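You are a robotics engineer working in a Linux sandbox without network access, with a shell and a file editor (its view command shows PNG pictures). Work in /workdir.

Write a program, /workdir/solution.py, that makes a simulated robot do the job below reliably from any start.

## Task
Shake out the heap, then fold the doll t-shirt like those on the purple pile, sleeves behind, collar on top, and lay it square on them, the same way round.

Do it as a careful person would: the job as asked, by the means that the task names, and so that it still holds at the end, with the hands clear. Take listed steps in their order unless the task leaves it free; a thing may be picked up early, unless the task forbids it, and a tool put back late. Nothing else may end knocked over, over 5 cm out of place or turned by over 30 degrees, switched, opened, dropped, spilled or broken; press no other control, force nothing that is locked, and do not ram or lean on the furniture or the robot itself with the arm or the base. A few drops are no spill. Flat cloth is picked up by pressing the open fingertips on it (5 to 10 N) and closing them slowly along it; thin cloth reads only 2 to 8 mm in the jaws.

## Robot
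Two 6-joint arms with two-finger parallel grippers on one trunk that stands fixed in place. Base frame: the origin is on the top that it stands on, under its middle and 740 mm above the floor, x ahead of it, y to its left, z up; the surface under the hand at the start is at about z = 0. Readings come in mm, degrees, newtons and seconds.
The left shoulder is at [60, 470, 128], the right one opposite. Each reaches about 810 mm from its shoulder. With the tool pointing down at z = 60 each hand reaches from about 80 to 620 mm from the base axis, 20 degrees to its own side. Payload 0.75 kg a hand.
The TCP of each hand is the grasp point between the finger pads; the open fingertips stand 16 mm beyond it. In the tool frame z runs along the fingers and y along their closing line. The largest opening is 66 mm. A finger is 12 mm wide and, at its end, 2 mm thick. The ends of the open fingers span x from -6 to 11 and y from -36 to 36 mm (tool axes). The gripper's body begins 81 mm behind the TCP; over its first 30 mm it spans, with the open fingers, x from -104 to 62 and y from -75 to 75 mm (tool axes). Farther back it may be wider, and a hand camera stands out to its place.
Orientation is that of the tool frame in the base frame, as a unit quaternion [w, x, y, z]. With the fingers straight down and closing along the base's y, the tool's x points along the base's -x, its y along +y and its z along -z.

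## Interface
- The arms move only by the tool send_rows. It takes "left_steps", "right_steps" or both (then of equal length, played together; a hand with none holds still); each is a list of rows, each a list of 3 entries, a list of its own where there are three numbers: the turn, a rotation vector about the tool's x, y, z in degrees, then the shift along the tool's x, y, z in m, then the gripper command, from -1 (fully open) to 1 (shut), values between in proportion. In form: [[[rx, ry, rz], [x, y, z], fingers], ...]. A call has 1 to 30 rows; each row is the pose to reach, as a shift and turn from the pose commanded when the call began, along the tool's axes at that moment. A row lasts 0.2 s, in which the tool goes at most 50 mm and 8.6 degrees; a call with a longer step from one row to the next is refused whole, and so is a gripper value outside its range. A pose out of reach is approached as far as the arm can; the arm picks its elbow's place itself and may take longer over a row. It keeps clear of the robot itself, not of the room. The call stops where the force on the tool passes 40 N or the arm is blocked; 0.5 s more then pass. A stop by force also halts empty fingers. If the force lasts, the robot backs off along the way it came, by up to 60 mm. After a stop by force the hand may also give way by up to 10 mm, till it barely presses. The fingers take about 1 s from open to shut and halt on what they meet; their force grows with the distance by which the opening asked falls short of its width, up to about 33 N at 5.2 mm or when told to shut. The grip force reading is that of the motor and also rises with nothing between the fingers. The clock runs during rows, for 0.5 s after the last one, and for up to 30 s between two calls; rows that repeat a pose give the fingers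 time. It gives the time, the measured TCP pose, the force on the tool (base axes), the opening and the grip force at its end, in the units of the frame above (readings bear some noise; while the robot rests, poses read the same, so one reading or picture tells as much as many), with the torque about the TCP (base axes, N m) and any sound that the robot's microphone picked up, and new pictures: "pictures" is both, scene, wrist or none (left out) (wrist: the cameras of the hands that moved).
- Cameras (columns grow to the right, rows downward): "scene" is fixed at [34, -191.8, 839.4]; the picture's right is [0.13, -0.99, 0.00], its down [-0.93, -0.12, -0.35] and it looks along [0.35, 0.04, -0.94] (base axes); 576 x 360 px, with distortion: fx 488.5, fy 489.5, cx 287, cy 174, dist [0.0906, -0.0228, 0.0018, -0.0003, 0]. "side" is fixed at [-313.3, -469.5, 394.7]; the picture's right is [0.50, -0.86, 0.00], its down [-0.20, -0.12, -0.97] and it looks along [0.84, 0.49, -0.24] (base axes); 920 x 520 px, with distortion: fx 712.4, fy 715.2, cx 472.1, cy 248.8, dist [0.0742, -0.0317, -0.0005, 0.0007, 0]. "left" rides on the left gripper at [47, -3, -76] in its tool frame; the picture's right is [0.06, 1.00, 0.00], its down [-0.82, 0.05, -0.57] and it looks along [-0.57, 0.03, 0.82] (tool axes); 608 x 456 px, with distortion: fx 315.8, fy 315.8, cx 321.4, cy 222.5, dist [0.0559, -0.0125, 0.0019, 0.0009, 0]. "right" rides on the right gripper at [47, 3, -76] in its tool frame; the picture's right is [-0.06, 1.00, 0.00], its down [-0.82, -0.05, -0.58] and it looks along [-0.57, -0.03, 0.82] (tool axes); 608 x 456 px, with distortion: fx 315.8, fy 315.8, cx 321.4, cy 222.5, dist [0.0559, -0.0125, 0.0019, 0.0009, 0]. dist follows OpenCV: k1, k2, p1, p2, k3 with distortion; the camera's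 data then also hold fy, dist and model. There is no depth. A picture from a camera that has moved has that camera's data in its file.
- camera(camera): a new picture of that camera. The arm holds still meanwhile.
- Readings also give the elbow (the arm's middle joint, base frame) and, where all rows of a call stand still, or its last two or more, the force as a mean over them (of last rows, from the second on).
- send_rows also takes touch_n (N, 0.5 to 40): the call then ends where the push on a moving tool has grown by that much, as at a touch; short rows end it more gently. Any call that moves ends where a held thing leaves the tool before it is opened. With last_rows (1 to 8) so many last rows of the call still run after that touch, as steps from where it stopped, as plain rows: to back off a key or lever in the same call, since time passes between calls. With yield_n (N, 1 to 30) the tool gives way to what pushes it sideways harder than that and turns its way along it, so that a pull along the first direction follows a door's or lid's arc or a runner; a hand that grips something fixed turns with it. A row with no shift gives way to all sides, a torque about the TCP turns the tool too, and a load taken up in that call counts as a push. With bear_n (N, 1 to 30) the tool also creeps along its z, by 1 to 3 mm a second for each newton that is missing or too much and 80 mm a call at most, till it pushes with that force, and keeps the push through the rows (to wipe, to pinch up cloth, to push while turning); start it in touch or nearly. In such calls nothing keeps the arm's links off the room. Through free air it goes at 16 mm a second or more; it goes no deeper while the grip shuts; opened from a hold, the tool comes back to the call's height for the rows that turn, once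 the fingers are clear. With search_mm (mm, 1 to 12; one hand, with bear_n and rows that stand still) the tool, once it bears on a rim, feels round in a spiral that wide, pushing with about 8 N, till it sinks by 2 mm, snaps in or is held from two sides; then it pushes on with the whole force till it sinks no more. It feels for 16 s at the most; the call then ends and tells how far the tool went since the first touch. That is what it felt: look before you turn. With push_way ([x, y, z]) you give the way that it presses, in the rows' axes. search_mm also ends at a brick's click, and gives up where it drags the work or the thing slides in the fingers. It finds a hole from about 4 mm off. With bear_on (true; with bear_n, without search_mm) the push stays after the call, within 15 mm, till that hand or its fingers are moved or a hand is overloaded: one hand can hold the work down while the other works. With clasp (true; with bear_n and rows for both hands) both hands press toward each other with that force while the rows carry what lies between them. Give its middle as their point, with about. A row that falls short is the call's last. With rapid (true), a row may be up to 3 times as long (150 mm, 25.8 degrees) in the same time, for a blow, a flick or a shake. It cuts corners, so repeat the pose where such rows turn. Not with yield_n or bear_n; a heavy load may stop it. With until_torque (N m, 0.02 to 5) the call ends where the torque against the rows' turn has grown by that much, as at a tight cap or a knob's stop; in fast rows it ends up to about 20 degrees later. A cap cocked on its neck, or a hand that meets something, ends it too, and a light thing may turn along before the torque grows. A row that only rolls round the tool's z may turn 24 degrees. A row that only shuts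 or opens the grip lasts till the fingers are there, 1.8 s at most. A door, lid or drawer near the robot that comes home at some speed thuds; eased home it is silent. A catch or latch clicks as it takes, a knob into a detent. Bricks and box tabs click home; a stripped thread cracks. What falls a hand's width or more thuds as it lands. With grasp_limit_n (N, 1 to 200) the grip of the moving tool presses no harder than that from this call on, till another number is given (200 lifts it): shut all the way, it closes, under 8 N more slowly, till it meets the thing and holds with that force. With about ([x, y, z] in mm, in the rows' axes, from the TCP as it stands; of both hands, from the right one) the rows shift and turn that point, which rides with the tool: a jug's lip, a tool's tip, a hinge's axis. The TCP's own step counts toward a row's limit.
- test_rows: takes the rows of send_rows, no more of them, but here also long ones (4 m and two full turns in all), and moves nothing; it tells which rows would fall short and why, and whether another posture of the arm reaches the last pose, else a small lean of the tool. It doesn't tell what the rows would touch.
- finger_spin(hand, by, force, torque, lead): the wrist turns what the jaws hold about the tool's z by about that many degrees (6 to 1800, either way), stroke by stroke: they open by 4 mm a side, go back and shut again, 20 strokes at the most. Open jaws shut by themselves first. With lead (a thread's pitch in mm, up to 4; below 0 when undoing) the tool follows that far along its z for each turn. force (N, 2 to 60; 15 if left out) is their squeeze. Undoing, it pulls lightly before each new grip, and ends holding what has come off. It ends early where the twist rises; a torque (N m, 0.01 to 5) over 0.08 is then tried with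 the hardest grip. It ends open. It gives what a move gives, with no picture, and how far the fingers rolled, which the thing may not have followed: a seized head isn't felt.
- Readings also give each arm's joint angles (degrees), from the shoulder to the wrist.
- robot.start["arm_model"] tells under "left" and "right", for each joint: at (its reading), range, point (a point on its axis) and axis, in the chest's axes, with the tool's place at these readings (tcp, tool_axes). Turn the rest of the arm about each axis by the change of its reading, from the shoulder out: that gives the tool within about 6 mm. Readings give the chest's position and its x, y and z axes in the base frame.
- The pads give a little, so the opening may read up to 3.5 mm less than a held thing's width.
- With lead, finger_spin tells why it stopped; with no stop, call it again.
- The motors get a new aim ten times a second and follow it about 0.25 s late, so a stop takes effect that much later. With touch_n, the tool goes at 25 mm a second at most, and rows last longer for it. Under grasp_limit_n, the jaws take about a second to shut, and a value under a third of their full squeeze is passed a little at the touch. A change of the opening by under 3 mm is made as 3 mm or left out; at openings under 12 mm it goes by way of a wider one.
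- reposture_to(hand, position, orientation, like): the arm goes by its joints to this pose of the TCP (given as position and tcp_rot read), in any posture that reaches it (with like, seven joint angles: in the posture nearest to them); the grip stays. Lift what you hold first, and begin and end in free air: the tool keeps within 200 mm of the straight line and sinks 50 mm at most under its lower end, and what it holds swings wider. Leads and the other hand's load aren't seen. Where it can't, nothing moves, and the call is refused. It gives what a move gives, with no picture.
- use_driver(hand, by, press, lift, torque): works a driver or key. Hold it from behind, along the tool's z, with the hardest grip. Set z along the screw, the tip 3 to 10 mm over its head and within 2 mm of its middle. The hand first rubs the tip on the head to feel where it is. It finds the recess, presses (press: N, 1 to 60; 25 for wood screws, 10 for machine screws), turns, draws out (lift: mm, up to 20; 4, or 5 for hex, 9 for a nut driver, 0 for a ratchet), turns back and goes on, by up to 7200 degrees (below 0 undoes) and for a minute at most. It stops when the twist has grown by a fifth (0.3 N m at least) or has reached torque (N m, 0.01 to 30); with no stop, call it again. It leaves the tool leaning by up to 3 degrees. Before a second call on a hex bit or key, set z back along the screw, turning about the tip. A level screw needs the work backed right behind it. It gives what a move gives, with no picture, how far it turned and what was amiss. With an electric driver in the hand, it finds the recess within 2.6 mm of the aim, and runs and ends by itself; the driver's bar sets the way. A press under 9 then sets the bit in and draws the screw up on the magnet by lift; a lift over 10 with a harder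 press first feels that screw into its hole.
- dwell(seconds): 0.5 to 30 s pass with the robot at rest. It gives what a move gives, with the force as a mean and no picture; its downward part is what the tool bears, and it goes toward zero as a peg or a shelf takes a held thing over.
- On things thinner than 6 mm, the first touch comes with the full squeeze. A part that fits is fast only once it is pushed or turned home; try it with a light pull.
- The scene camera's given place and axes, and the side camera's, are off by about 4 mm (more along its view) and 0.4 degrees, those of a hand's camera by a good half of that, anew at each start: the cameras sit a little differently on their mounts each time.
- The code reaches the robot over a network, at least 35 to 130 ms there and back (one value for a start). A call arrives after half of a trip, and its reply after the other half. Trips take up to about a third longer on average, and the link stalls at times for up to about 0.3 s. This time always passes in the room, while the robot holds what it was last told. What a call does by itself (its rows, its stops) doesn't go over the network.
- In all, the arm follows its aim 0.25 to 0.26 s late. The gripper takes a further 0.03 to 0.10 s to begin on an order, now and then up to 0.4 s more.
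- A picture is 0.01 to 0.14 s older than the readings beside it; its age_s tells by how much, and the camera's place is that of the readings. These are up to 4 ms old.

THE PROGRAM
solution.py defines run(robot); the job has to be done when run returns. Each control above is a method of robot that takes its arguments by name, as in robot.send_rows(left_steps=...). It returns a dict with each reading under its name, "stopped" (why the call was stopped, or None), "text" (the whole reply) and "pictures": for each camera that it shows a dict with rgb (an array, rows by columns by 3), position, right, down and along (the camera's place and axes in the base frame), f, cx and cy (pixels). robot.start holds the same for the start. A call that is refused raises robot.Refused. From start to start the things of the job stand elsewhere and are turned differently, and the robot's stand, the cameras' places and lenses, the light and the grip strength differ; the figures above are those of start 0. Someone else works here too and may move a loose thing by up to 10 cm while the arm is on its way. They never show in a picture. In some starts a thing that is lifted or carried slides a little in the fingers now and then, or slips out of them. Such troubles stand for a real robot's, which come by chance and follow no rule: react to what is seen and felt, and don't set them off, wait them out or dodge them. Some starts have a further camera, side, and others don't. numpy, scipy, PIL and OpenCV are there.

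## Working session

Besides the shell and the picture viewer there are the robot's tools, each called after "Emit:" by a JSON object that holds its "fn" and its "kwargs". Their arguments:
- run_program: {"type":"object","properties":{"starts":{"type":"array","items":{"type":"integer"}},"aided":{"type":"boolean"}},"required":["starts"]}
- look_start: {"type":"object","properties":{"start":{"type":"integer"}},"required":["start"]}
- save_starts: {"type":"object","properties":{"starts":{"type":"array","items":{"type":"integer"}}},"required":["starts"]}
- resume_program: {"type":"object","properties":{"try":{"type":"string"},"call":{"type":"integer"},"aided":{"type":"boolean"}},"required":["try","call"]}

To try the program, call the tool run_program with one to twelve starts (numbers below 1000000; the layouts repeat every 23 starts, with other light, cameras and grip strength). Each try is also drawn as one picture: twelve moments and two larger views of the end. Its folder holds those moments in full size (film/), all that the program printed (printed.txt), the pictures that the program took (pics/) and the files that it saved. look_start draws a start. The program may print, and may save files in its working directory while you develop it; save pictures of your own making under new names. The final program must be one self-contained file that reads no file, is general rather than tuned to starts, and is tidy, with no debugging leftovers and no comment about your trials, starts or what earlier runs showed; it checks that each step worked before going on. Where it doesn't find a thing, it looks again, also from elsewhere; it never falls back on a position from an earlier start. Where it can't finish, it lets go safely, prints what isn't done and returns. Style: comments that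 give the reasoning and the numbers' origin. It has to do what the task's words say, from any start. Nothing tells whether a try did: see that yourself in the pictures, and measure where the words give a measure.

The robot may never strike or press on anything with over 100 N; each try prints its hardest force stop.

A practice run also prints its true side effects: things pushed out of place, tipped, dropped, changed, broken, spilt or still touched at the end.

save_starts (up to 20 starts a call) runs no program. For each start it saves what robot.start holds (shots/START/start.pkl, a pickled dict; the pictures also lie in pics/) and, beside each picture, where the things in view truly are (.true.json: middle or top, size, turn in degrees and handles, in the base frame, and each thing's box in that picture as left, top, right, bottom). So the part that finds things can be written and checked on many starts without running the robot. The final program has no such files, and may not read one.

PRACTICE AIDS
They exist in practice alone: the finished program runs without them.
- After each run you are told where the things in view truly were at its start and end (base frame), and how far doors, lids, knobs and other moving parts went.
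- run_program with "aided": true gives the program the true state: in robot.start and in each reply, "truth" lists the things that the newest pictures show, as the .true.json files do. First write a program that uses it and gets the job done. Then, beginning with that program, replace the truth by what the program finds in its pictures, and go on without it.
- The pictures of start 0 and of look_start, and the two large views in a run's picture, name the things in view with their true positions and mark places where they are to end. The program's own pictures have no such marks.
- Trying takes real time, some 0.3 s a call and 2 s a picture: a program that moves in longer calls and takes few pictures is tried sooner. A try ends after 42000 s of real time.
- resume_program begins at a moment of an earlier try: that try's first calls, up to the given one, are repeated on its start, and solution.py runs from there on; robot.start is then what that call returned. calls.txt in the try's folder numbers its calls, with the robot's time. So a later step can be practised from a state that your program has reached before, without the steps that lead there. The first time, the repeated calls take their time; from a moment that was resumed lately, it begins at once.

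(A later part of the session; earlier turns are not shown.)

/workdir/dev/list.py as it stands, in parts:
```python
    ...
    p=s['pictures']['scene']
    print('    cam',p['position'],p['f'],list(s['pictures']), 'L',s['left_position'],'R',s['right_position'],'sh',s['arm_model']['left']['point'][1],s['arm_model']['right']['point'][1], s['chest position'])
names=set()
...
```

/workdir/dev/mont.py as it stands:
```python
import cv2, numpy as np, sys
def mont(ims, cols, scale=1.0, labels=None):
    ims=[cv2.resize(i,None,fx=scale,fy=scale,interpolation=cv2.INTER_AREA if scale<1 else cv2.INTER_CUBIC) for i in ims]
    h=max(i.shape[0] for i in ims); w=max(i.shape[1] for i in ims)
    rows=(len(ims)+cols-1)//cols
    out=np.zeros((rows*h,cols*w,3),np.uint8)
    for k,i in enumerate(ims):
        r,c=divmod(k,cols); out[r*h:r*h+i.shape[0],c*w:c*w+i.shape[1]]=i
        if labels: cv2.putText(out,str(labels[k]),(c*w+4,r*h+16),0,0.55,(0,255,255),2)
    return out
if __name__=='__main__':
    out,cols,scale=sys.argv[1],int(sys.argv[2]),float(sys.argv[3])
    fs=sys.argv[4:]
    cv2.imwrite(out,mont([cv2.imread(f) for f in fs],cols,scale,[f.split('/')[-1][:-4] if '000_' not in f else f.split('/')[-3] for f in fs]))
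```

```bash
cd /workdir; python3 -c "
import importlib.metadata as m
print([(d.metadata['Name'],d.version) for d in m.distributions()])"; python3 dev/mont.py view/a.png 2 1.5 runs/003_start16/pics/000_scene.png runs/003_start16/pics/000_right.png; python3 - <<'E'
import json,glob
for f in glob.glob('/workdir/shots/16/pics/*.true.json'):
    for t in json.load(open(f))['things']: print(f[-20:],t)
E
```

```text
[('opencv-python-headless', '4.12.0.88'), ('PyOpenGL', '3.1.10'), ('scipy', '1.16.1'), ('pillow', '12.3.0'), ('fsspec', '2024.12.0'), ('numpy', '2.3.5'), ('absl-py', '2.2.2'), ('glfw', '2.10.0'), ('mujoco', '3.10.0'), ('etils', '1.12.0'), ('typing_extensions', '4.15.0'), ('importlib_resources', '6.4.4'), ('zipp', '3.21.0')]
s/000_side.true.json {'name': 'purple doll t-shirt', 'centre': [380.0, -126.0, 21.0], 'corners': [[297.0, -62.0, 10.0], [349.0, -237.0, 14.0], [506.0, -154.0, 4.0], [374.0, -44.0, 27.0]], 'top_z': 62.0, 'own_corners': [[356.0, -224.0, 2.0], [396.0, -190.0, 21.0], [498.0, -161.0, 3.0], [308.0, -57.0, 1.0]], 'lies_open': 0.26, 'neck': [471.0, -118.0, 8.0], 'box': [453, 342, 586, 410]}
s/000_side.true.json {'name': 'blue eye', 'centre': [314.0, 353.0, 64.0], 'size': [24.0, 24.0, 35.0], 'yaw': -90.0, 'tilt': 0, 'foot_top_z': [47.0, 82.0]}
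s/000_side.true.json {'name': 'blue eye', 'centre': [314.0, 317.0, 64.0], 'size': [24.0, 24.0, 35.0], 'yaw': -90.0, 'tilt': 0, 'foot_top_z': [47.0, 82.0]}
s/000_side.true.json {'name': 'leaflet', 'centre': [589.0, 335.0, 133.0], 'size': [420.0, 193.0, 265.0], 'yaw': -90.0, 'tilt': 0, 'foot_top_z': [0.0, 265.0], 'box': [180, 167, 426, 339]}
s/000_side.true.json {'name': 'folded doll t-shirt', 'centre': [386.0, -427.0, 30.0], 'size': [163.0, 178.0, 20.0], 'yaw': -117.0, 'tilt': 0, 'foot_top_z': [20.0, 40.0], 'box': [660, 361, 776, 429]}
s/000_side.true.json {'name': 'folded doll t-shirt', 'centre': [394.0, -429.0, 10.0], 'size': [163.0, 178.0, 20.0], 'yaw': -120.0, 'tilt': 0, 'foot_top_z': [-2.0, 22.0], 'box': [656, 392, 751, 440]}
s/000_side.true.json {'name': 'scrap tray', 'centre': [235.0, 200.0, 11.0], 'size': [85.0, 70.0, 22.0], 'yaw': -86.0, 'tilt': 0, 'foot_top_z': [0.0, 22.0], 'box': [225, 369, 279, 408]}
/000_scene.true.json {'name': 'purple doll t-shirt', 'centre': [380.0, -126.0, 21.0], 'corners': [[297.0, -62.0, 10.0], [349.0, -237.0, 14.0], [506.0, -154.0, 4.0], [374.0, -44.0, 27.0]], 'top_z': 62.0, 'own_corners': [[356.0, -224.0, 2.0], [396.0, -190.0, 21.0], [498.0, -161.0, 3.0], [308.0, -57.0, 1.0]], 'lies_open': 0.26, 'neck': [471.0, -118.0, 8.0], 'box': [281, 111, 353, 186]}
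/000_scene.true.json {'name': 'blue eye', 'centre': [314.0, 353.0, 64.0], 'size': [24.0, 24.0, 35.0], 'yaw': -90.0, 'tilt': 0, 'foot_top_z': [47.0, 82.0], 'box': [120, 175, 126, 181]}
/000_scene.true.json {'name': 'blue eye', 'centre': [314.0, 317.0, 64.0], 'size': [24.0, 24.0, 35.0], 'yaw': -90.0, 'tilt': 0, 'foot_top_z': [47.0, 82.0], 'box': [134, 174, 142, 181]}
/000_scene.true.json {'name': 'leaflet', 'centre': [589.0, 335.0, 133.0], 'size': [420.0, 193.0, 265.0], 'yaw': -90.0, 'tilt': 0, 'foot_top_z': [0.0, 265.0], 'box': [7, 9, 221, 124]}
/000_scene.true.json {'name': 'folded doll t-shirt', 'centre': [386.0, -427.0, 30.0], 'size': [163.0, 178.0, 20.0], 'yaw': -117.0, 'tilt': 0, 'foot_top_z': [20.0, 40.0], 'box': [391, 113, 460, 183]}
/000_scene.true.json {'name': 'folded doll t-shirt', 'centre': [394.0, -429.0, 10.0], 'size': [163.0, 178.0, 20.0], 'yaw': -120.0, 'tilt': 0, 'foot_top_z': [-2.0, 22.0], 'box': [387, 113, 429, 182]}
/000_scene.true.json {'name': 'scrap tray', 'centre': [235.0, 200.0, 11.0], 'size': [85.0, 70.0, 22.0], 'yaw': -86.0, 'tilt': 0, 'foot_top_z': [0.0, 22.0], 'box': [172, 196, 208, 227]}
/000_right.true.json {'name': 'purple doll t-shirt', 'centre': [380.0, -126.0, 21.0], 'corners': [[297.0, -62.0, 10.0], [349.0, -237.0, 14.0], [506.0, -154.0, 4.0], [374.0, -44.0, 27.0]], 'top_z': 62.0, 'own_corners': [[356.0, -224.0, 2.0], [396.0, -190.0, 21.0], [498.0, -161.0, 3.0], [308.0, -57.0, 1.0]], 'lies_open': 0.26, 'neck': [471.0, -118.0, 8.0], 'box': [537, -21, 649, 162]}
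/000_right.true.json {'name': 'blue eye', 'centre': [314.0, 353.0, 64.0], 'size': [24.0, 24.0, 35.0], 'yaw': -90.0, 'tilt': 0, 'foot_top_z': [47.0, 82.0]}
/000_right.true.json {'name': 'blue eye', 'centre': [314.0, 317.0, 64.0], 'size': [24.0, 24.0, 35.0], 'yaw': -90.0, 'tilt': 0, 'foot_top_z': [47.0, 82.0]}
/000_right.true.json {'name': 'leaflet', 'centre': [589.0, 335.0, 133.0], 'size': [420.0, 193.0, 265.0], 'yaw': -90.0, 'tilt': 0, 'foot_top_z': [0.0, 265.0]}
/000_right.true.json {'name': 'folded doll t-shirt', 'centre': [386.0, -427.0, 30.0], 'size': [163.0, 178.0, 20.0], 'yaw': -117.0, 'tilt': 0, 'foot_top_z': [20.0, 40.0], 'box': [270, -16, 444, 165]}
/000_right.true.json {'name': 'folded doll t-shirt', 'centre': [394.0, -429.0, 10.0], 'size': [163.0, 178.0, 20.0], 'yaw': -120.0, 'tilt': 0, 'foot_top_z': [-2.0, 22.0]}
/000_right.true.json {'name': 'scrap tray', 'centre': [235.0, 200.0, 11.0], 'size': [85.0, 70.0, 22.0], 'yaw': -86.0, 'tilt': 0, 'foot_top_z': [0.0, 22.0]}
s/000_left.true.json {'name': 'purple doll t-shirt', 'centre': [380.0, -126.0, 21.0], 'corners': [[297.0, -62.0, 10.0], [349.0, -237.0, 14.0], [506.0, -154.0, 4.0], [374.0, -44.0, 27.0]], 'top_z': 62.0, 'own_corners': [[356.0, -224.0, 2.0], [396.0, -190.0, 21.0], [498.0, -161.0, 3.0], [308.0, -57.0, 1.0]], 'lies_open': 0.26, 'neck': [471.0, -118.0, 8.0]}
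s/000_left.true.json {'name': 'blue eye', 'centre': [314.0, 353.0, 64.0], 'size': [24.0, 24.0, 35.0], 'yaw': -90.0, 'tilt': 0, 'foot_top_z': [47.0, 82.0]}
s/000_left.true.json {'name': 'blue eye', 'centre': [314.0, 317.0, 64.0], 'size': [24.0, 24.0, 35.0], 'yaw': -90.0, 'tilt': 0, 'foot_top_z': [47.0, 82.0]}
s/000_left.true.json {'name': 'leaflet', 'centre': [589.0, 335.0, 133.0], 'size': [420.0, 193.0, 265.0], 'yaw': -90.0, 'tilt': 0, 'foot_top_z': [0.0, 265.0], 'box': [-6, 148, 397, 469]}
s/000_left.true.json {'name': 'folded doll t-shirt', 'centre': [386.0, -427.0, 30.0], 'size': [163.0, 178.0, 20.0], 'yaw': -117.0, 'tilt': 0, 'foot_top_z': [20.0, 40.0]}
s/000_left.true.json {'name': 'folded doll t-shirt', 'centre': [394.0, -429.0, 10.0], 'size': [163.0, 178.0, 20.0], 'yaw': -120.0, 'tilt': 0, 'foot_top_z': [-2.0, 22.0]}
s/000_left.true.json {'name': 'scrap tray', 'centre': [235.0, 200.0, 11.0], 'size': [85.0, 70.0, 22.0], 'yaw': -86.0, 'tilt': 0, 'foot_top_z': [0.0, 22.0]}
```

View /workdir/view/a.png

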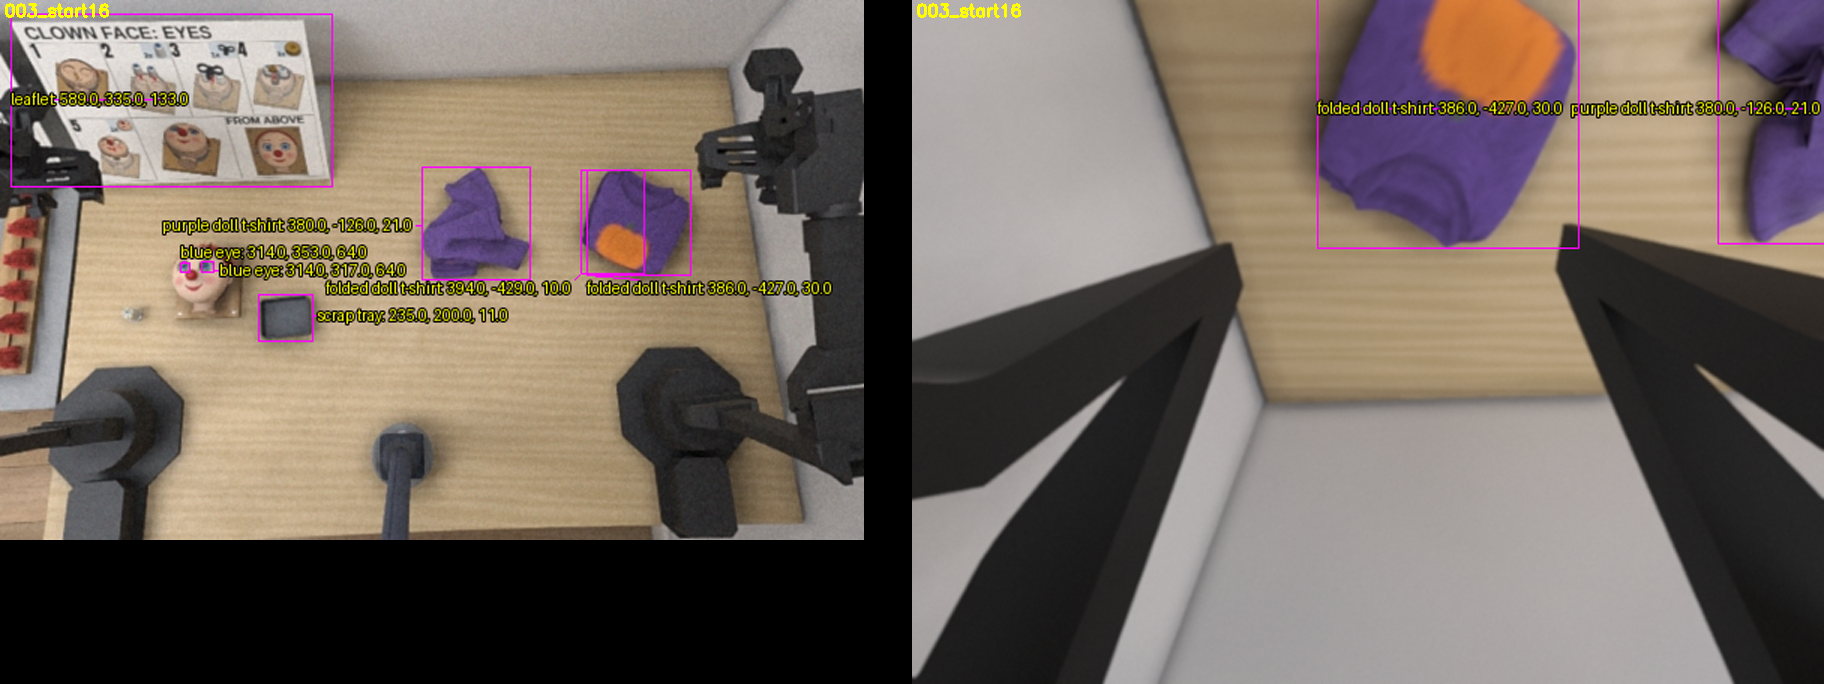

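```bash
cd /workdir; cat > dev/geo.py <<'E'
import numpy as np, cv2, json, pickle, glob
def load_pic(png):
    p=json.load(open(png[:-4]+'.json'))
    for k in ('position','right','down','along','dist'):
        if k in p: p[k]=np.array(p[k],float)
    p['rgb']=cv2.imread(png)[:,:,::-1].copy()
    return p
def project(p,P):
    d=np.asarray(P,float)-p['position']
    z=d@p['along']; z=np.where(z<1,1,z)
    x=d@p['right']/z; y=d@p['down']/z
    k1,k2,p1,p2,k3=p.get('dist',np.zeros(5))
    r2=np.minimum(x*x+y*y,2.5)
    s=1+k1*r2+k2*r2*r2+k3*r2**3
    xd=x*s+2*p1*x*y+p2*(r2+2*x*x); yd=y*s+p1*(r2+2*y*y)+2*p2*x*y
    return np.stack([p['cx']+p['f']*xd,p['cy']+p.get('fy',p['f'])*yd],-1)
def ortho(p,x0=0,x1=720,y0=-680,y1=400,z=0,res=1.0,interp=cv2.INTER_CUBIC):
    X,Y=np.meshgrid(np.arange(x1,x0,-res),np.arange(y1,y0,-res),indexing='ij')
    uv=project(p,np.stack([X,Y,np.full_like(X,z,dtype=float)],-1)).astype(np.float32)
    return cv2.remap(p['rgb'],uv[...,0],uv[...,1],interp)
def grid(im,x1,y1,res,step=100):
    im=im.copy()
    h,w=im.shape[:2]
    for x in range(-1000,1000,step):
        r=int((x1-x)/res)
        if 0<=r<h: cv2.line(im,(0,r),(w,r),(0,255,255),1); cv2.putText(im,str(x),(2,r-2),0,.45,(255,255,255),1)
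    for y in range(-1000,1000,step):
        c=int((y1-y)/res)
        if 0<=c<w: cv2.line(im,(c,0),(c,h),(0,255,255),1); cv2.putText(im,str(y),(c+2,12),0,.45,(255,255,255),1)
    return im
E
cd dev; python3 - <<'E'
from geo import *
from mont import mont
p=load_pic('../shots/16/pics/000_scene.png')
a=grid(ortho(p,-100,760,-700,600)[:,:,::-1],760,600,1)
cv2.imwrite('../view/a.png',a)
ims=[]
for s,c in [(0,'scene'),(15,'scene'),(22,'scene'),(0,'left'),(0,'right'),(20,'left')]:
    p=load_pic(f'../shots/{s}/pics/000_{c}.png')
    t=[t for t in json.load(open(f'../shots/{s}/pics/000_scene.true.json'))['things'] if 'purple' in t['name']][0]
    cx,cy,_=t['centre']
    im=ortho(p,cx-150,cx+150,cy-150,cy+150,15,0.5)[:,:,::-1].copy()
    im=(255*(im/255.)**0.7).astype(np.uint8)
    for k,q in enumerate(t['own_corners']+[t['neck']]):
        cv2.putText(im,str(k),(int((cy+150-q[1])*2),int((cx+150-q[0])*2)),0,.6,(0,255,0),2); cv2.circle(im,(int((cy+150-q[1])*2),int((cx+150-q[0])*2)),2,(0,0,255),-1)
    ims.append(im)
cv2.imwrite('../view/b.png',mont(ims,3))
E
```

```text
(no output)
```

View /workdir/view/a.png

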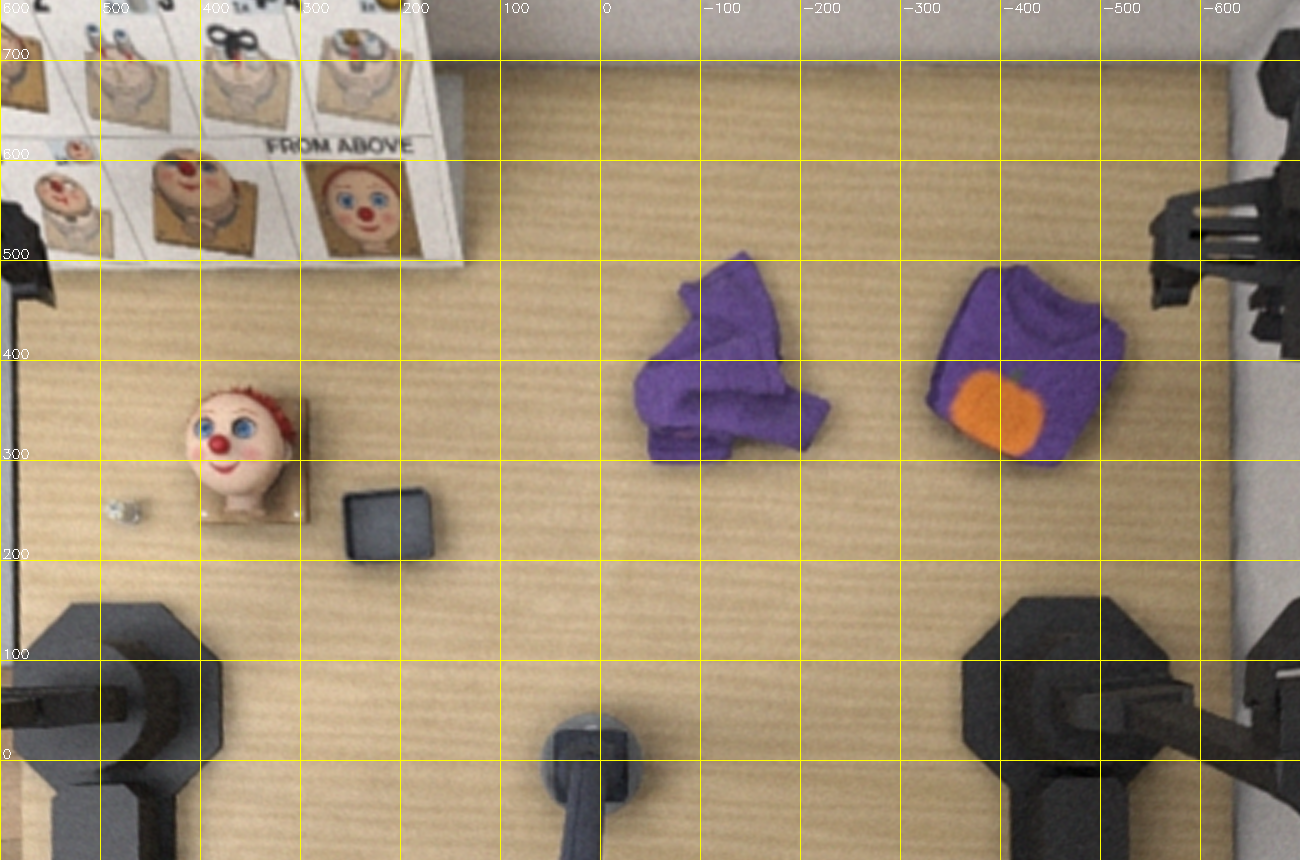

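View /workdir/view/b.png

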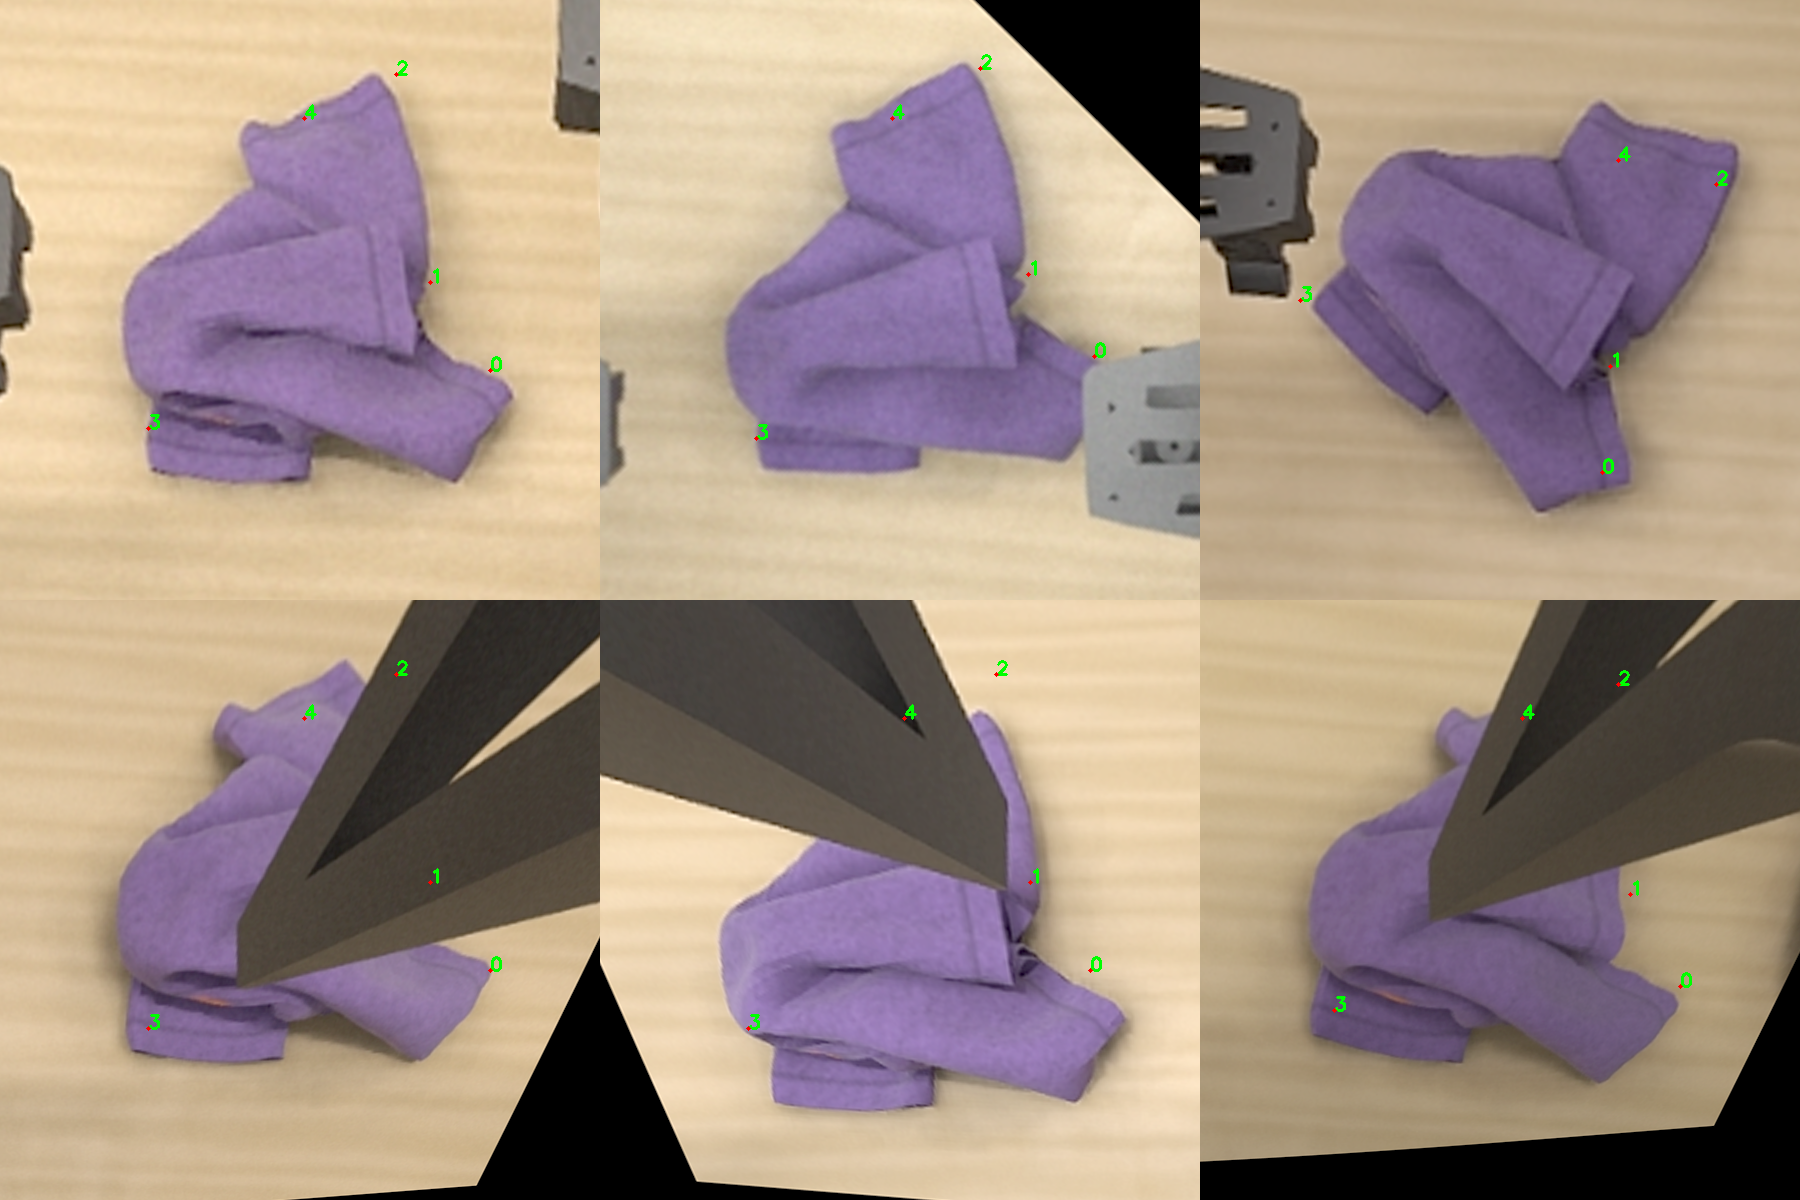

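```bash
cd /workdir; cat > dev/lib0.py <<'E'
import numpy as np, cv2, json, time
from scipy.spatial.transform import Rotation as Rot
np.set_printoptions(precision=1,suppress=True,linewidth=200)
SH={'left':np.array([60.,470,128]),'right':np.array([60.,-470,128])}
DOWN=np.diag([-1.,1,-1])
TIP=16.0
def Rz(a): return Rot.from_euler('z',a,degrees=True).as_matrix()
def orient(close_deg=90,tilt=0,tilt_dir=0):
    """close_deg: base direction of the tool's y; tips lean toward tilt_dir by tilt."""
    R=Rz(close_deg-90)@DOWN
    d=np.radians(tilt_dir)
    ax=np.array([np.sin(d),-np.cos(d),0])
    return Rot.from_rotvec(ax*np.radians(tilt)).as_matrix()@R
def quat(q): return Rot.from_quat([q[1],q[2],q[3],q[0]]).as_matrix()
class Bot:
    def __init__(s,robot):
        s.r=robot; s.last=dict(robot.start); s.truth=robot.start.get('truth')
        s.p={};s.R={};s.g={}
        for h in SH:
            s.sync(h); s.g[h]=-1.0 if s.last[h+'_grip_width']>30 else 1.0
    def meas(s,h): return np.array(s.last[h+'_position'],float),quat(s.last[h+'_tcp_rot'])
    def tip(s,h):
        p,R=s.meas(h); return p+TIP*R[:,2]
    def sync(s,h): s.p[h],s.R[h]=s.meas(h)
    def upd(s,o):
        s.last.update({k:v for k,v in o.items() if k!='pictures'})
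        if o.get('truth'): s.truth=o['truth']
    def shirt(s):
        T=s.truth
        if isinstance(T,dict): T=T.get('things',T)
        return [t for t in T if 'purple' in t['name']][0]
    def rep(s,tag=''):
        o=s.last
        for h in SH:
            p,R=s.meas(h)
            print(f"  {tag} t={o['time']:.1f} {h[0]} tip={s.tip(h)} err={p-s.p[h]} rerr={np.degrees(Rot.from_matrix(R@s.R[h].T).as_rotvec())} F={o[h+'_contact_force']} w={o[h+'_grip_width']} gf={o[h+'_grasp_force']} stop={o.get('stopped')}")
    def rows(s,poses,**kw):
        """poses: hand -> list of (tcp p,R,g), one a row"""
        n=max(len(v) for v in poses.values())
        for h in poses: poses[h]=list(poses[h])+[poses[h][-1]]*(n-len(poses[h]))
        for a in range(0,n,30):
            args={}
            for h,v in poses.items():
                args[h+'_steps']=[[np.degrees(Rot.from_matrix(s.R[h].T@R).as_rotvec()).tolist(),(s.R[h].T@(p-s.p[h])/1000).tolist(),float(g)] for p,R,g in v[a:a+30]]
            k=dict(kw)
            if a+30<n: k.pop('pictures',None)
            o=s.r.send_rows(**args,**k); s.upd(o)
            for h,v in poses.items(): s.p[h],s.R[h],s.g[h]=v[a:a+30][-1]
            if o['stopped']:
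                print('STOP',o['stopped'])
                for h in poses: s.sync(h)
                break
        return o
    def path(s,way,step=35,turn=8,hold=0,**kw):
        """way: hand -> list of (tip position or None,R or None,g or None)"""
        m=max(len(v) for v in way.values())
        cur={h:(s.p[h]+TIP*s.R[h][:,2],s.R[h],s.g[h]) for h in way}
        out={h:[] for h in way}
        for i in range(m):
            nxt={};n=1
            for h,v in way.items():
                w=v[min(i,len(v)-1)]
                w=tuple(w)+(None,)*(3-len(w))
                nxt[h]=tuple(c if x is None else (np.asarray(x,float) if j<2 else x) for j,(c,x) in enumerate(zip(cur[h],w)))
                a=np.degrees(Rot.from_matrix(cur[h][1].T@nxt[h][1]).magnitude())
                n=max(n,int(np.ceil(np.linalg.norm(nxt[h][0]-cur[h][0])/step)),int(np.ceil(a/turn)))
            for h in way:
                rv=Rot.from_matrix(cur[h][1].T@nxt[h][1]).as_rotvec()
                for k in range(1,n+1):
                    f=k/n; R=cur[h][1]@Rot.from_rotvec(rv*f).as_matrix()
                    out[h].append((cur[h][0]+f*(nxt[h][0]-cur[h][0])-TIP*R[:,2],R,nxt[h][2]))
            cur=nxt
        for h in out: out[h]+=[out[h][-1]]*hold
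        return s.rows(out,**kw)
    def go(s,h,p=None,R=None,g=None,**kw): return s.path({h:[(p,R,g)]},**kw)
    def ctip(s,h): return s.p[h]+TIP*s.R[h][:,2]
    def cam(s,c):
        o=s.r.camera(camera=c); s.upd(o); return o['pictures'][c]
E
cat > dev/e1.py <<'E'
def run(robot):
    b=Bot(robot)
    print(type(b.truth), b.shirt())
    t=b.shirt(); oc=np.array(t['own_corners'])
    c=np.array(t['centre'])
    b.rep('start')
    b.path({'left':[([250,330,250],orient(90-20))],'right':[([c[0]-40,c[1],150],orient(90))]},pictures='both'); b.rep('over')
    print(b.last['text'])
    b.go('right',[200,-250,100],orient(90)); b.rep('a')
    b.go('right',[200,-250,30]); b.rep('b')
    for z in (15,10,5,0,-5,-10,-15,-20):
        b.go('right',[200,-250,z],hold=2); b.rep('z%d'%z)
    b.go('right',[200,-250,30]); b.rep('b')
    o=b.go('right',[200,-250,-30],touch_n=5); b.rep('touch'); print(o['text'])
    b.go('right',[200,-250,30]); b.rep('b')
    o=b.go('right',[200,-250,15]); b.rep('b')
    o=b.go('right',hold=10,bear_n=7); b.rep('bear'); print(o['text'])
    o=b.go('right',g=1,hold=10,bear_n=7); b.rep('bear'); print(o['text'])
    b.go('right',[200,-250,60]); b.rep('b')
    b.cam('scene')
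E
cat dev/lib0.py dev/e1.py > solution.py
```

```text
(no output)
```

Emit:
{"fn": "run_program", "kwargs": {"starts": [0], "aided": true}}

```text
start 0: the program ran to its end; ended at 27 s after 19 calls; force stops 3, the hardest at 53 N; side effects: none; picture: runs/004_start0/film.png
truly, at the start (base frame, mm): purple doll t-shirt middle [400.0, -124.0, 21.0], its own corners (two of the hem, then the upper outer ends) [[365.0, -219.0, 2.0], [409.0, -189.0, 21.0], [513.0, -172.0, 3.0], [336.0, -48.0, 1.0]], the middle of its top edge [491.0, -126.0, 8.0], 26% lying open; scrap tray middle [235.0, 200.0, 11.0], turned -86.0 degrees; blue eye middle [314.0, 317.0, 64.0], turned -90.0 degrees; folded doll t-shirt middle [313.0, -485.0, 30.0], turned -68.0 degrees; folded doll t-shirt middle [319.0, -473.0, 10.0], turned -70.0 degrees
truly, at the end (base frame, mm): purple doll t-shirt middle [400.0, -124.0, 21.0], its own corners (two of the hem, then the upper outer ends) [[365.0, -219.0, 2.0], [409.0, -189.0, 21.0], [513.0, -172.0, 3.0], [336.0, -48.0, 1.0]], the middle of its top edge [491.0, -126.0, 8.0], 26% lying open; blue eye middle [314.0, 317.0, 64.0], turned -90.0 degrees; blue eye middle [314.0, 353.0, 64.0], turned -90.0 degrees; folded doll t-shirt middle [319.0, -473.0, 10.0], turned -70.0 degrees; folded doll t-shirt middle [313.0, -485.0, 30.0], turned -68.0 degrees; scrap tray middle [235.0, 200.0, 11.0], turned -86.0 degrees; leaflet middle [589.0, 335.0, 133.0], turned -90.0 degrees
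err=[-0.5  0.1  0.2] F=[1.9, -0.5, 1.1] w=66.0 gf=0.1 stop=None
  bear t=21.9 r tip=[ 201.3 -247.3    2.5] err=[  1.3   2.6 -12.5] rerr=[ 0.6 -0.3 -0.2] F=[0.2, 0.5, 18.2] w=66.0 gf=0.0 stop=None
time: 21.9
left_position: [248.8, 331.1, 264.7]
left_tcp_rot: [0.0, 0.172, 0.985, -0.004]
left_contact_force: [1.9, -0.5, 1.1]
left_mean force: [1.17, -0.47, 1.41]
left_wrist_torque: [0.09, 0.13, -0.03]
left_grip_width: 66.0
left_grasp_force: 0.1
left_joint angles: [35.9, -23.3, 0.0, 106.1, 0.5, 97.0, 16.1]
left_elbow: [8.0, 507.1, 427.0]
right_position: [200.9, -247.6, 18.5]
right_tcp_rot: [0.014, 0.002, 1.0, 0.01]
right_contact_force: [0.2, 0.5, 18.2]
right_mean force: [0.6, 0.55, 9.33]
right_wrist_torque: [-0.73, 0.35, -0.07]
right_grip_width: 66.0
right_grasp_force: 0.0
right_joint angles: [58.2, -2.7, 0.0, 137.8, -1.1, 43.1, 59.1]
right_elbow: [84.1, -432.0, 430.9]
right joints allow a turn about the tool's z of: [110.0, -230.0]
chest position: [0.1, 0.0, 127.9]
chest axes: [[1.0, 0.0, 0.0001], [0.0, 1.0, -0.0002], [-0.0001, 0.0002, 1.0]]
stops so far: 3, the hardest at 53 N
  bear t=25.6 l tip=[248.8 330.9 248.7] err=[-1.2  1.  -1.3] rerr=[-0.5  0.1  0.2] F=[1.1, -0.3, 0.2] w=66.0 gf=0.0 stop=None
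  bear t=25.6 r tip=[ 200.1 -250.6    1.1] err=[  0.1  -0.6 -13.9] rerr=[ 0.1 -0.2 -0.1] F=[-5.7, -11.2, 22.0] w=0.0 gf=22.9 stop=None
time: 25.6
left_position: [248.8, 331.0, 264.7]
left_tcp_rot: [0.0, 0.172, 0.985, -0.004]
left_contact_force: [1.1, -0.3, 0.2]
left_mean force: [1.24, -0.43, 0.97]
left_wrist_torque: [0.09, 0.12, -0.01]
left_grip_width: 66.0
left_grasp_force: 0.0
left_joint angles: [35.9, -23.3, 0.0, 106.1, 0.5, 97.0, 16.1]
left_elbow: [7.9, 508.0, 426.8]
right_position: [199.7, -250.8, 17.1]
right_tcp_rot: [0.013, 0.001, 1.0, 0.006]
right_contact_force: [-5.7, -11.2, 22.0]
right_mean force: [-2.96, -5.73, 9.69]
right_wrist_torque: [-0.26, 0.26, 0.07]
right_grip_width: 0.0
right_grasp_force: 22.9
right_joint angles: [58.2, -2.9, 0.0, 138.3, -1.3, 43.2, 59.2]
right_elbow: [83.1, -432.0, 431.0]
right joints allow a turn about the tool's z of: [110.0, -230.0]
chest position: [0.1, 0.0, 127.9]
chest axes: [[1.0, 0.0, 0.0001], [0.0, 1.0, -0.0002], [-0.0001, 0.0002, 1.0]]
stops so far: 3, the hardest at 53 N
  b t=26.6 l tip=[248.8 330.9 248.7] err=[-1.2  1.  -1.3] rerr=[-0.5  0.1  0.2] F=[1.1, 0.5, 0.8] w=66.0 gf=0.1 stop=None
  b t=26.6 r tip=[ 197.9 -254.2   35.9] err=[ -2.   -4.  -24.1] rerr=[-0.7  0.2 -0.5] F=[0.0, 0.2, -6.3] w=0.0 gf=22.9 stop=None
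```

```bash
cd /workdir; ls runs/004_start0 runs/004_start0/*/; grep -E "^  |STOP" runs/004_start0/printed.txt | grep -v " l tip"; cat runs/004_start0/calls.txt | cut -c1-200
```

```text
runs/004_start0:
calls.txt
film
film.png
pics
printed.txt
solution.py

runs/004_start0/film/:
00_0s.png
01_3s.png
02_3s.png
03_8s.png
04_8s.png
05_14s.png
06_14s.png
07_22s.png
08_22s.png
09_27s.png
10_27s.png
11_27s.png

runs/004_start0/pics/:
000_left.json
000_left.png
000_right.json
000_right.png
000_scene.json
000_scene.png
000_side.json
000_side.png
001_left.json
001_left.png
001_right.json
001_right.png
001_scene.json
001_scene.png
022_scene.json
022_scene.png
  start t=0.0 r tip=[ 287.3 -304.4  322. ] err=[0. 0. 0.] rerr=[0. 0. 0.] F=[0.4, -0.1, -0.4] w=66.0 gf=0.0 stop=None
  over t=2.6 r tip=[ 358.6 -128.   148.8] err=[-1.3 -3.8 -1.2] rerr=[-0.6  0.5 -0. ] F=[-7.6, -8.9, -3.2] w=66.0 gf=0.0 stop=None
  a t=4.5 r tip=[ 203.4 -248.4   99.5] err=[ 3.4  1.7 -0.5] rerr=[-0.5  0.  -0.1] F=[5.6, 6.4, 1.1] w=66.0 gf=0.1 stop=None
  b t=5.5 r tip=[ 203.4 -248.    33.6] err=[3.3 1.9 3.6] rerr=[ 0.3 -0.5 -0.1] F=[1.9, 1.2, 4.8] w=66.0 gf=0.1 stop=None
  z15 t=6.8 r tip=[ 203.4 -247.9   17.7] err=[3.3 2.  2.7] rerr=[ 0.3 -0.5 -0.1] F=[1.6, 1.3, 4.8] w=66.0 gf=0.0 stop=None
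  z10 t=8.0 r tip=[ 203.6 -248.2   12.4] err=[3.4 1.7 2.4] rerr=[ 0.3 -0.6 -0.1] F=[0.8, 2.3, 5.5] w=66.0 gf=0.1 stop=None
  z5 t=9.3 r tip=[ 203.3 -248.2    8.2] err=[3.2 1.7 3.2] rerr=[ 0.3 -0.5 -0.1] F=[1.4, 1.8, 4.6] w=66.0 gf=0.0 stop=None
  z0 t=10.6 r tip=[ 203.4 -247.7    3.3] err=[3.2 2.2 3.3] rerr=[ 0.3 -0.6 -0.1] F=[0.3, 0.4, 4.0] w=66.0 gf=0.0 stop=None
  z-5 t=11.8 r tip=[ 203.5 -247.6    2.1] err=[3.3 2.3 7.1] rerr=[ 0.3 -0.6 -0.1] F=[-1.2, -1.5, 23.8] w=66.0 gf=0.1 stop=None
STOP stopped in row 3 (right hand): the force on the tool passed its limit at 53 N (the readings are from after the stop); the commanded pose is now the measured one
  z-10 t=12.9 r tip=[ 203.5 -247.6    2.2] err=[0. 0. 0.] rerr=[0. 0. 0.] F=[0.7, 0.5, 2.8] w=66.0 gf=0.1 stop=stopped in row 3 (right hand): the force on the tool passed its limit at 53 N (the readings are from after the stop); the commanded pose is now the measured one
STOP stopped in row 3 (right hand): the force on the tool passed its limit at 49 N (the readings are from after the stop); the commanded pose is now the measured one
  z-15 t=14.1 r tip=[ 203.3 -247.7    2.4] err=[0. 0. 0.] rerr=[0. 0. 0.] F=[-1.3, -1.7, 1.4] w=66.0 gf=0.0 stop=stopped in row 3 (right hand): the force on the tool passed its limit at 49 N (the readings are from after the stop); the commanded pose is now the measured one
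STOP stopped in row 2 (right hand): the force on the tool passed its limit at 48 N (the readings are from after the stop); the commanded pose is now the measured one
  z-20 t=15.1 r tip=[ 203.4 -247.7    2.4] err=[0. 0. 0.] rerr=[0. 0. 0.] F=[-1.2, -0.6, 2.4] w=66.0 gf=0.1 stop=stopped in row 2 (right hand): the force on the tool passed its limit at 48 N (the readings are from after the stop); the commanded pose is now the measured one
  b t=15.9 r tip=[ 199.1 -253.9   24.9] err=[-0.8 -3.7 -5.1] rerr=[-0.9  0.6 -0.1] F=[-0.6, -0.3, -6.4] w=66.0 gf=0.1 stop=None
STOP stopped in row 1 (right hand): the force on the tool changed by as much as was asked; the commanded pose now lies on the row's line, as far along as the tool got
  touch t=17.4 r tip=[ 200.8 -250.1   20.4] err=[0. 0. 0.] rerr=[0. 0. 0.] F=[2.9, 4.2, -5.0] w=66.0 gf=0.1 stop=stopped in row 1 (right hand): the force on the tool changed by as much as was asked; the commanded pose now lies on the row's line, as far along as the tool got
  b t=18.2 r tip=[ 197.9 -253.9   27.4] err=[-1.9 -3.6 -2.6] rerr=[-0.8  0.5 -0.1] F=[0.4, -0.3, -7.6] w=66.0 gf=0.1 stop=None
  b t=19.1 r tip=[ 201.4 -247.7   21. ] err=[1.4 2.2 6. ] rerr=[ 0.6 -0.3 -0.1] F=[1.2, 1.2, 4.6] w=66.0 gf=0.1 stop=None
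  bear t=21.9 r tip=[ 201.3 -247.3    2.5] err=[  1.3   2.6 -12.5] rerr=[ 0.6 -0.3 -0.2] F=[0.2, 0.5, 18.2] w=66.0 gf=0.0 stop=None
  bear t=25.6 r tip=[ 200.1 -250.6    1.1] err=[  0.1  -0.6 -13.9] rerr=[ 0.1 -0.2 -0.1] F=[-5.7, -11.2, 22.0] w=0.0 gf=22.9 stop=None
  b t=26.6 r tip=[ 197.9 -254.2   35.9] err=[ -2.   -4.  -24.1] rerr=[-0.7  0.2 -0.5] F=[0.0, 0.2, -6.3] w=0.0 gf=22.9 stop=None
1 2.6 s send_rows
2 4.5 s send_rows
3 5.5 s send_rows
4 6.8 s send_rows
5 8.0 s send_rows
6 9.3 s send_rows
7 10.6 s send_rows
8 11.8 s send_rows
9 12.9 s send_rows
10 14.1 s send_rows
11 15.1 s send_rows
12 15.9 s send_rows
13 17.4 s send_rows
14 18.2 s send_rows
15 19.1 s send_rows
16 21.9 s send_rows
17 25.6 s send_rows
18 26.6 s send_rows
19 26.8 s camera
```

View /workdir/runs/004_start0/film.png

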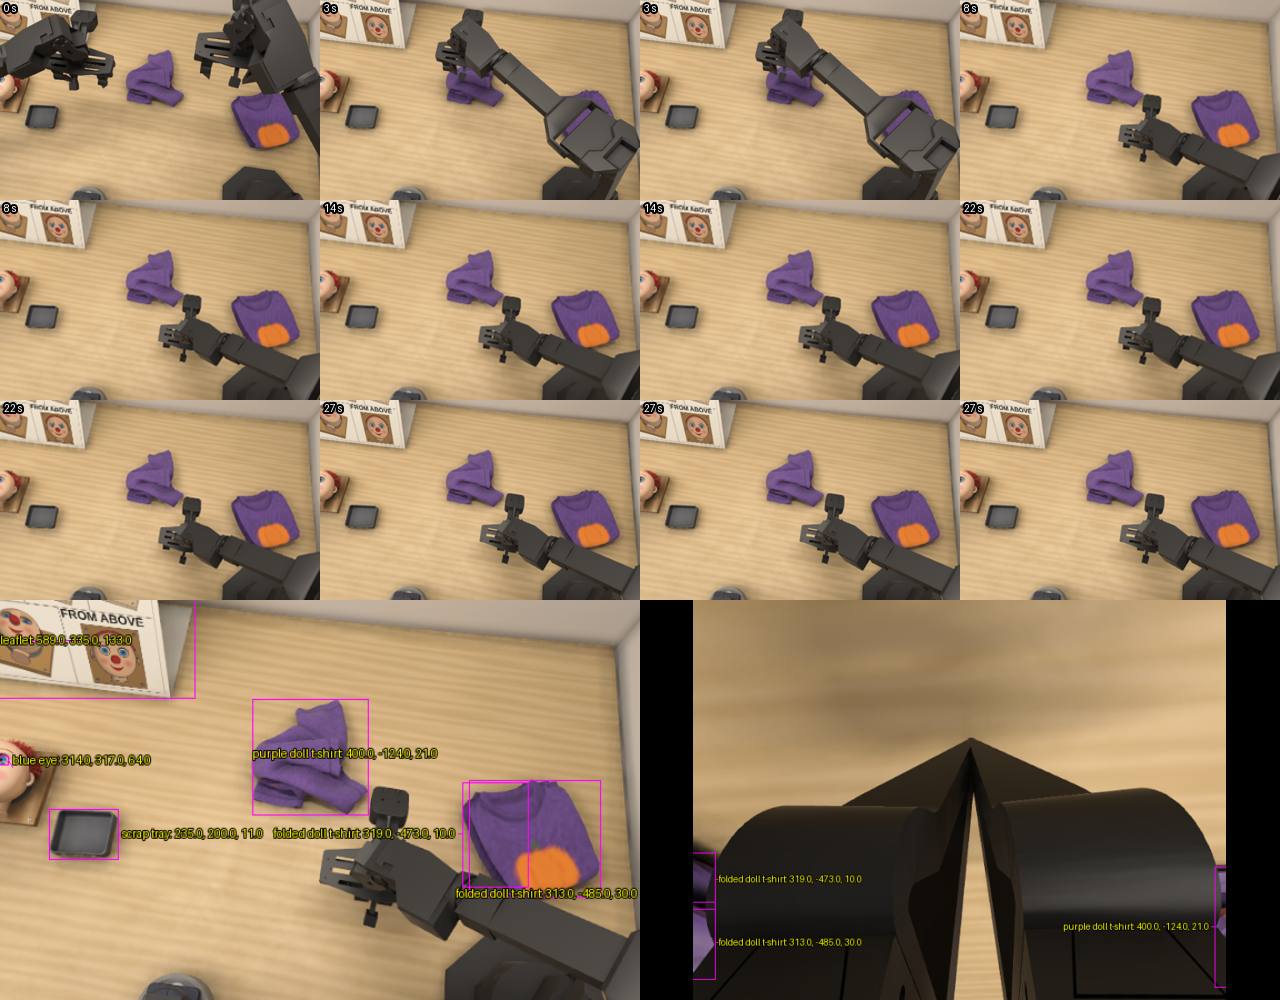

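```bash
cd /workdir; cat >> dev/lib0.py <<'E'
    def pinch(s,hands,force=7,pre=6,n=8,g1=1.0):
        """from just above the cloth: bear, then close"""
        before={h:s.meas(h)[0] for h in hands}
        g0={h:s.g[h] for h in hands}
        poses={h:[(s.p[h],s.R[h],g0[h])]*pre+[(s.p[h],s.R[h],g0[h]+(g1-g0[h])*(k+1)/n) for k in range(n)]+[(s.p[h],s.R[h],g1)]*3 for h in hands}
        o=s.rows(poses,bear_n=force)
        if not o['stopped']:
            for h in hands:
                z=s.R[h][:,2]
                s.p[h]=s.p[h]+z*((s.meas(h)[0]-s.p[h])@z+5)
        return o
def lean(h,p,margin=585,mx=50):
    """tilt, dir needed for reach"""
    d=np.array(p[:2])-SH[h][:2]; r=np.linalg.norm(d)
    for t in range(0,mx+1):
        a=np.radians(t)
        if np.hypot(r-216*np.sin(a),p[2]+216*np.cos(a)-128)<=margin: break
    return t,np.degrees(np.arctan2(d[1],d[0]))
def opn(w): return 1-2*w/66
E
cat > dev/e2.py <<'E'
def run(robot):
    b=Bot(robot)
    L=np.array([322,-82,0.]); R=np.array([487,-148,0.])
    tl=lean('left',L+[0,0,60]); tr=lean('right',R+[0,0,60]); print(tl,tr)
    RL=orient(20,25,tl[1]); RR=orient(120,10,tr[1])
    b.path({'left':[(L+[0,40,120],RL,opn(40))],'right':[([400,-330,200],RR,opn(40))]}); b.rep('over')
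    b.go('left',L-25*RL[:,2],pictures='both'); b.rep('near')
    b.pinch(['left']); b.rep('pinch'); b.cam('left')
    b.path({'left':[(L+[0,20,30],),([300,50,100],)]},pictures='both'); b.rep('lift'); print(b.shirt())
    b.cam('side')
    b.path({'left':[([300,0,380],orient(20,45,-60))]},pictures='both'); b.rep('lift'); print(b.shirt())
    b.cam('side'); b.cam('right')
E
cat dev/lib0.py dev/e2.py > solution.py
```

```text
(no output)
```

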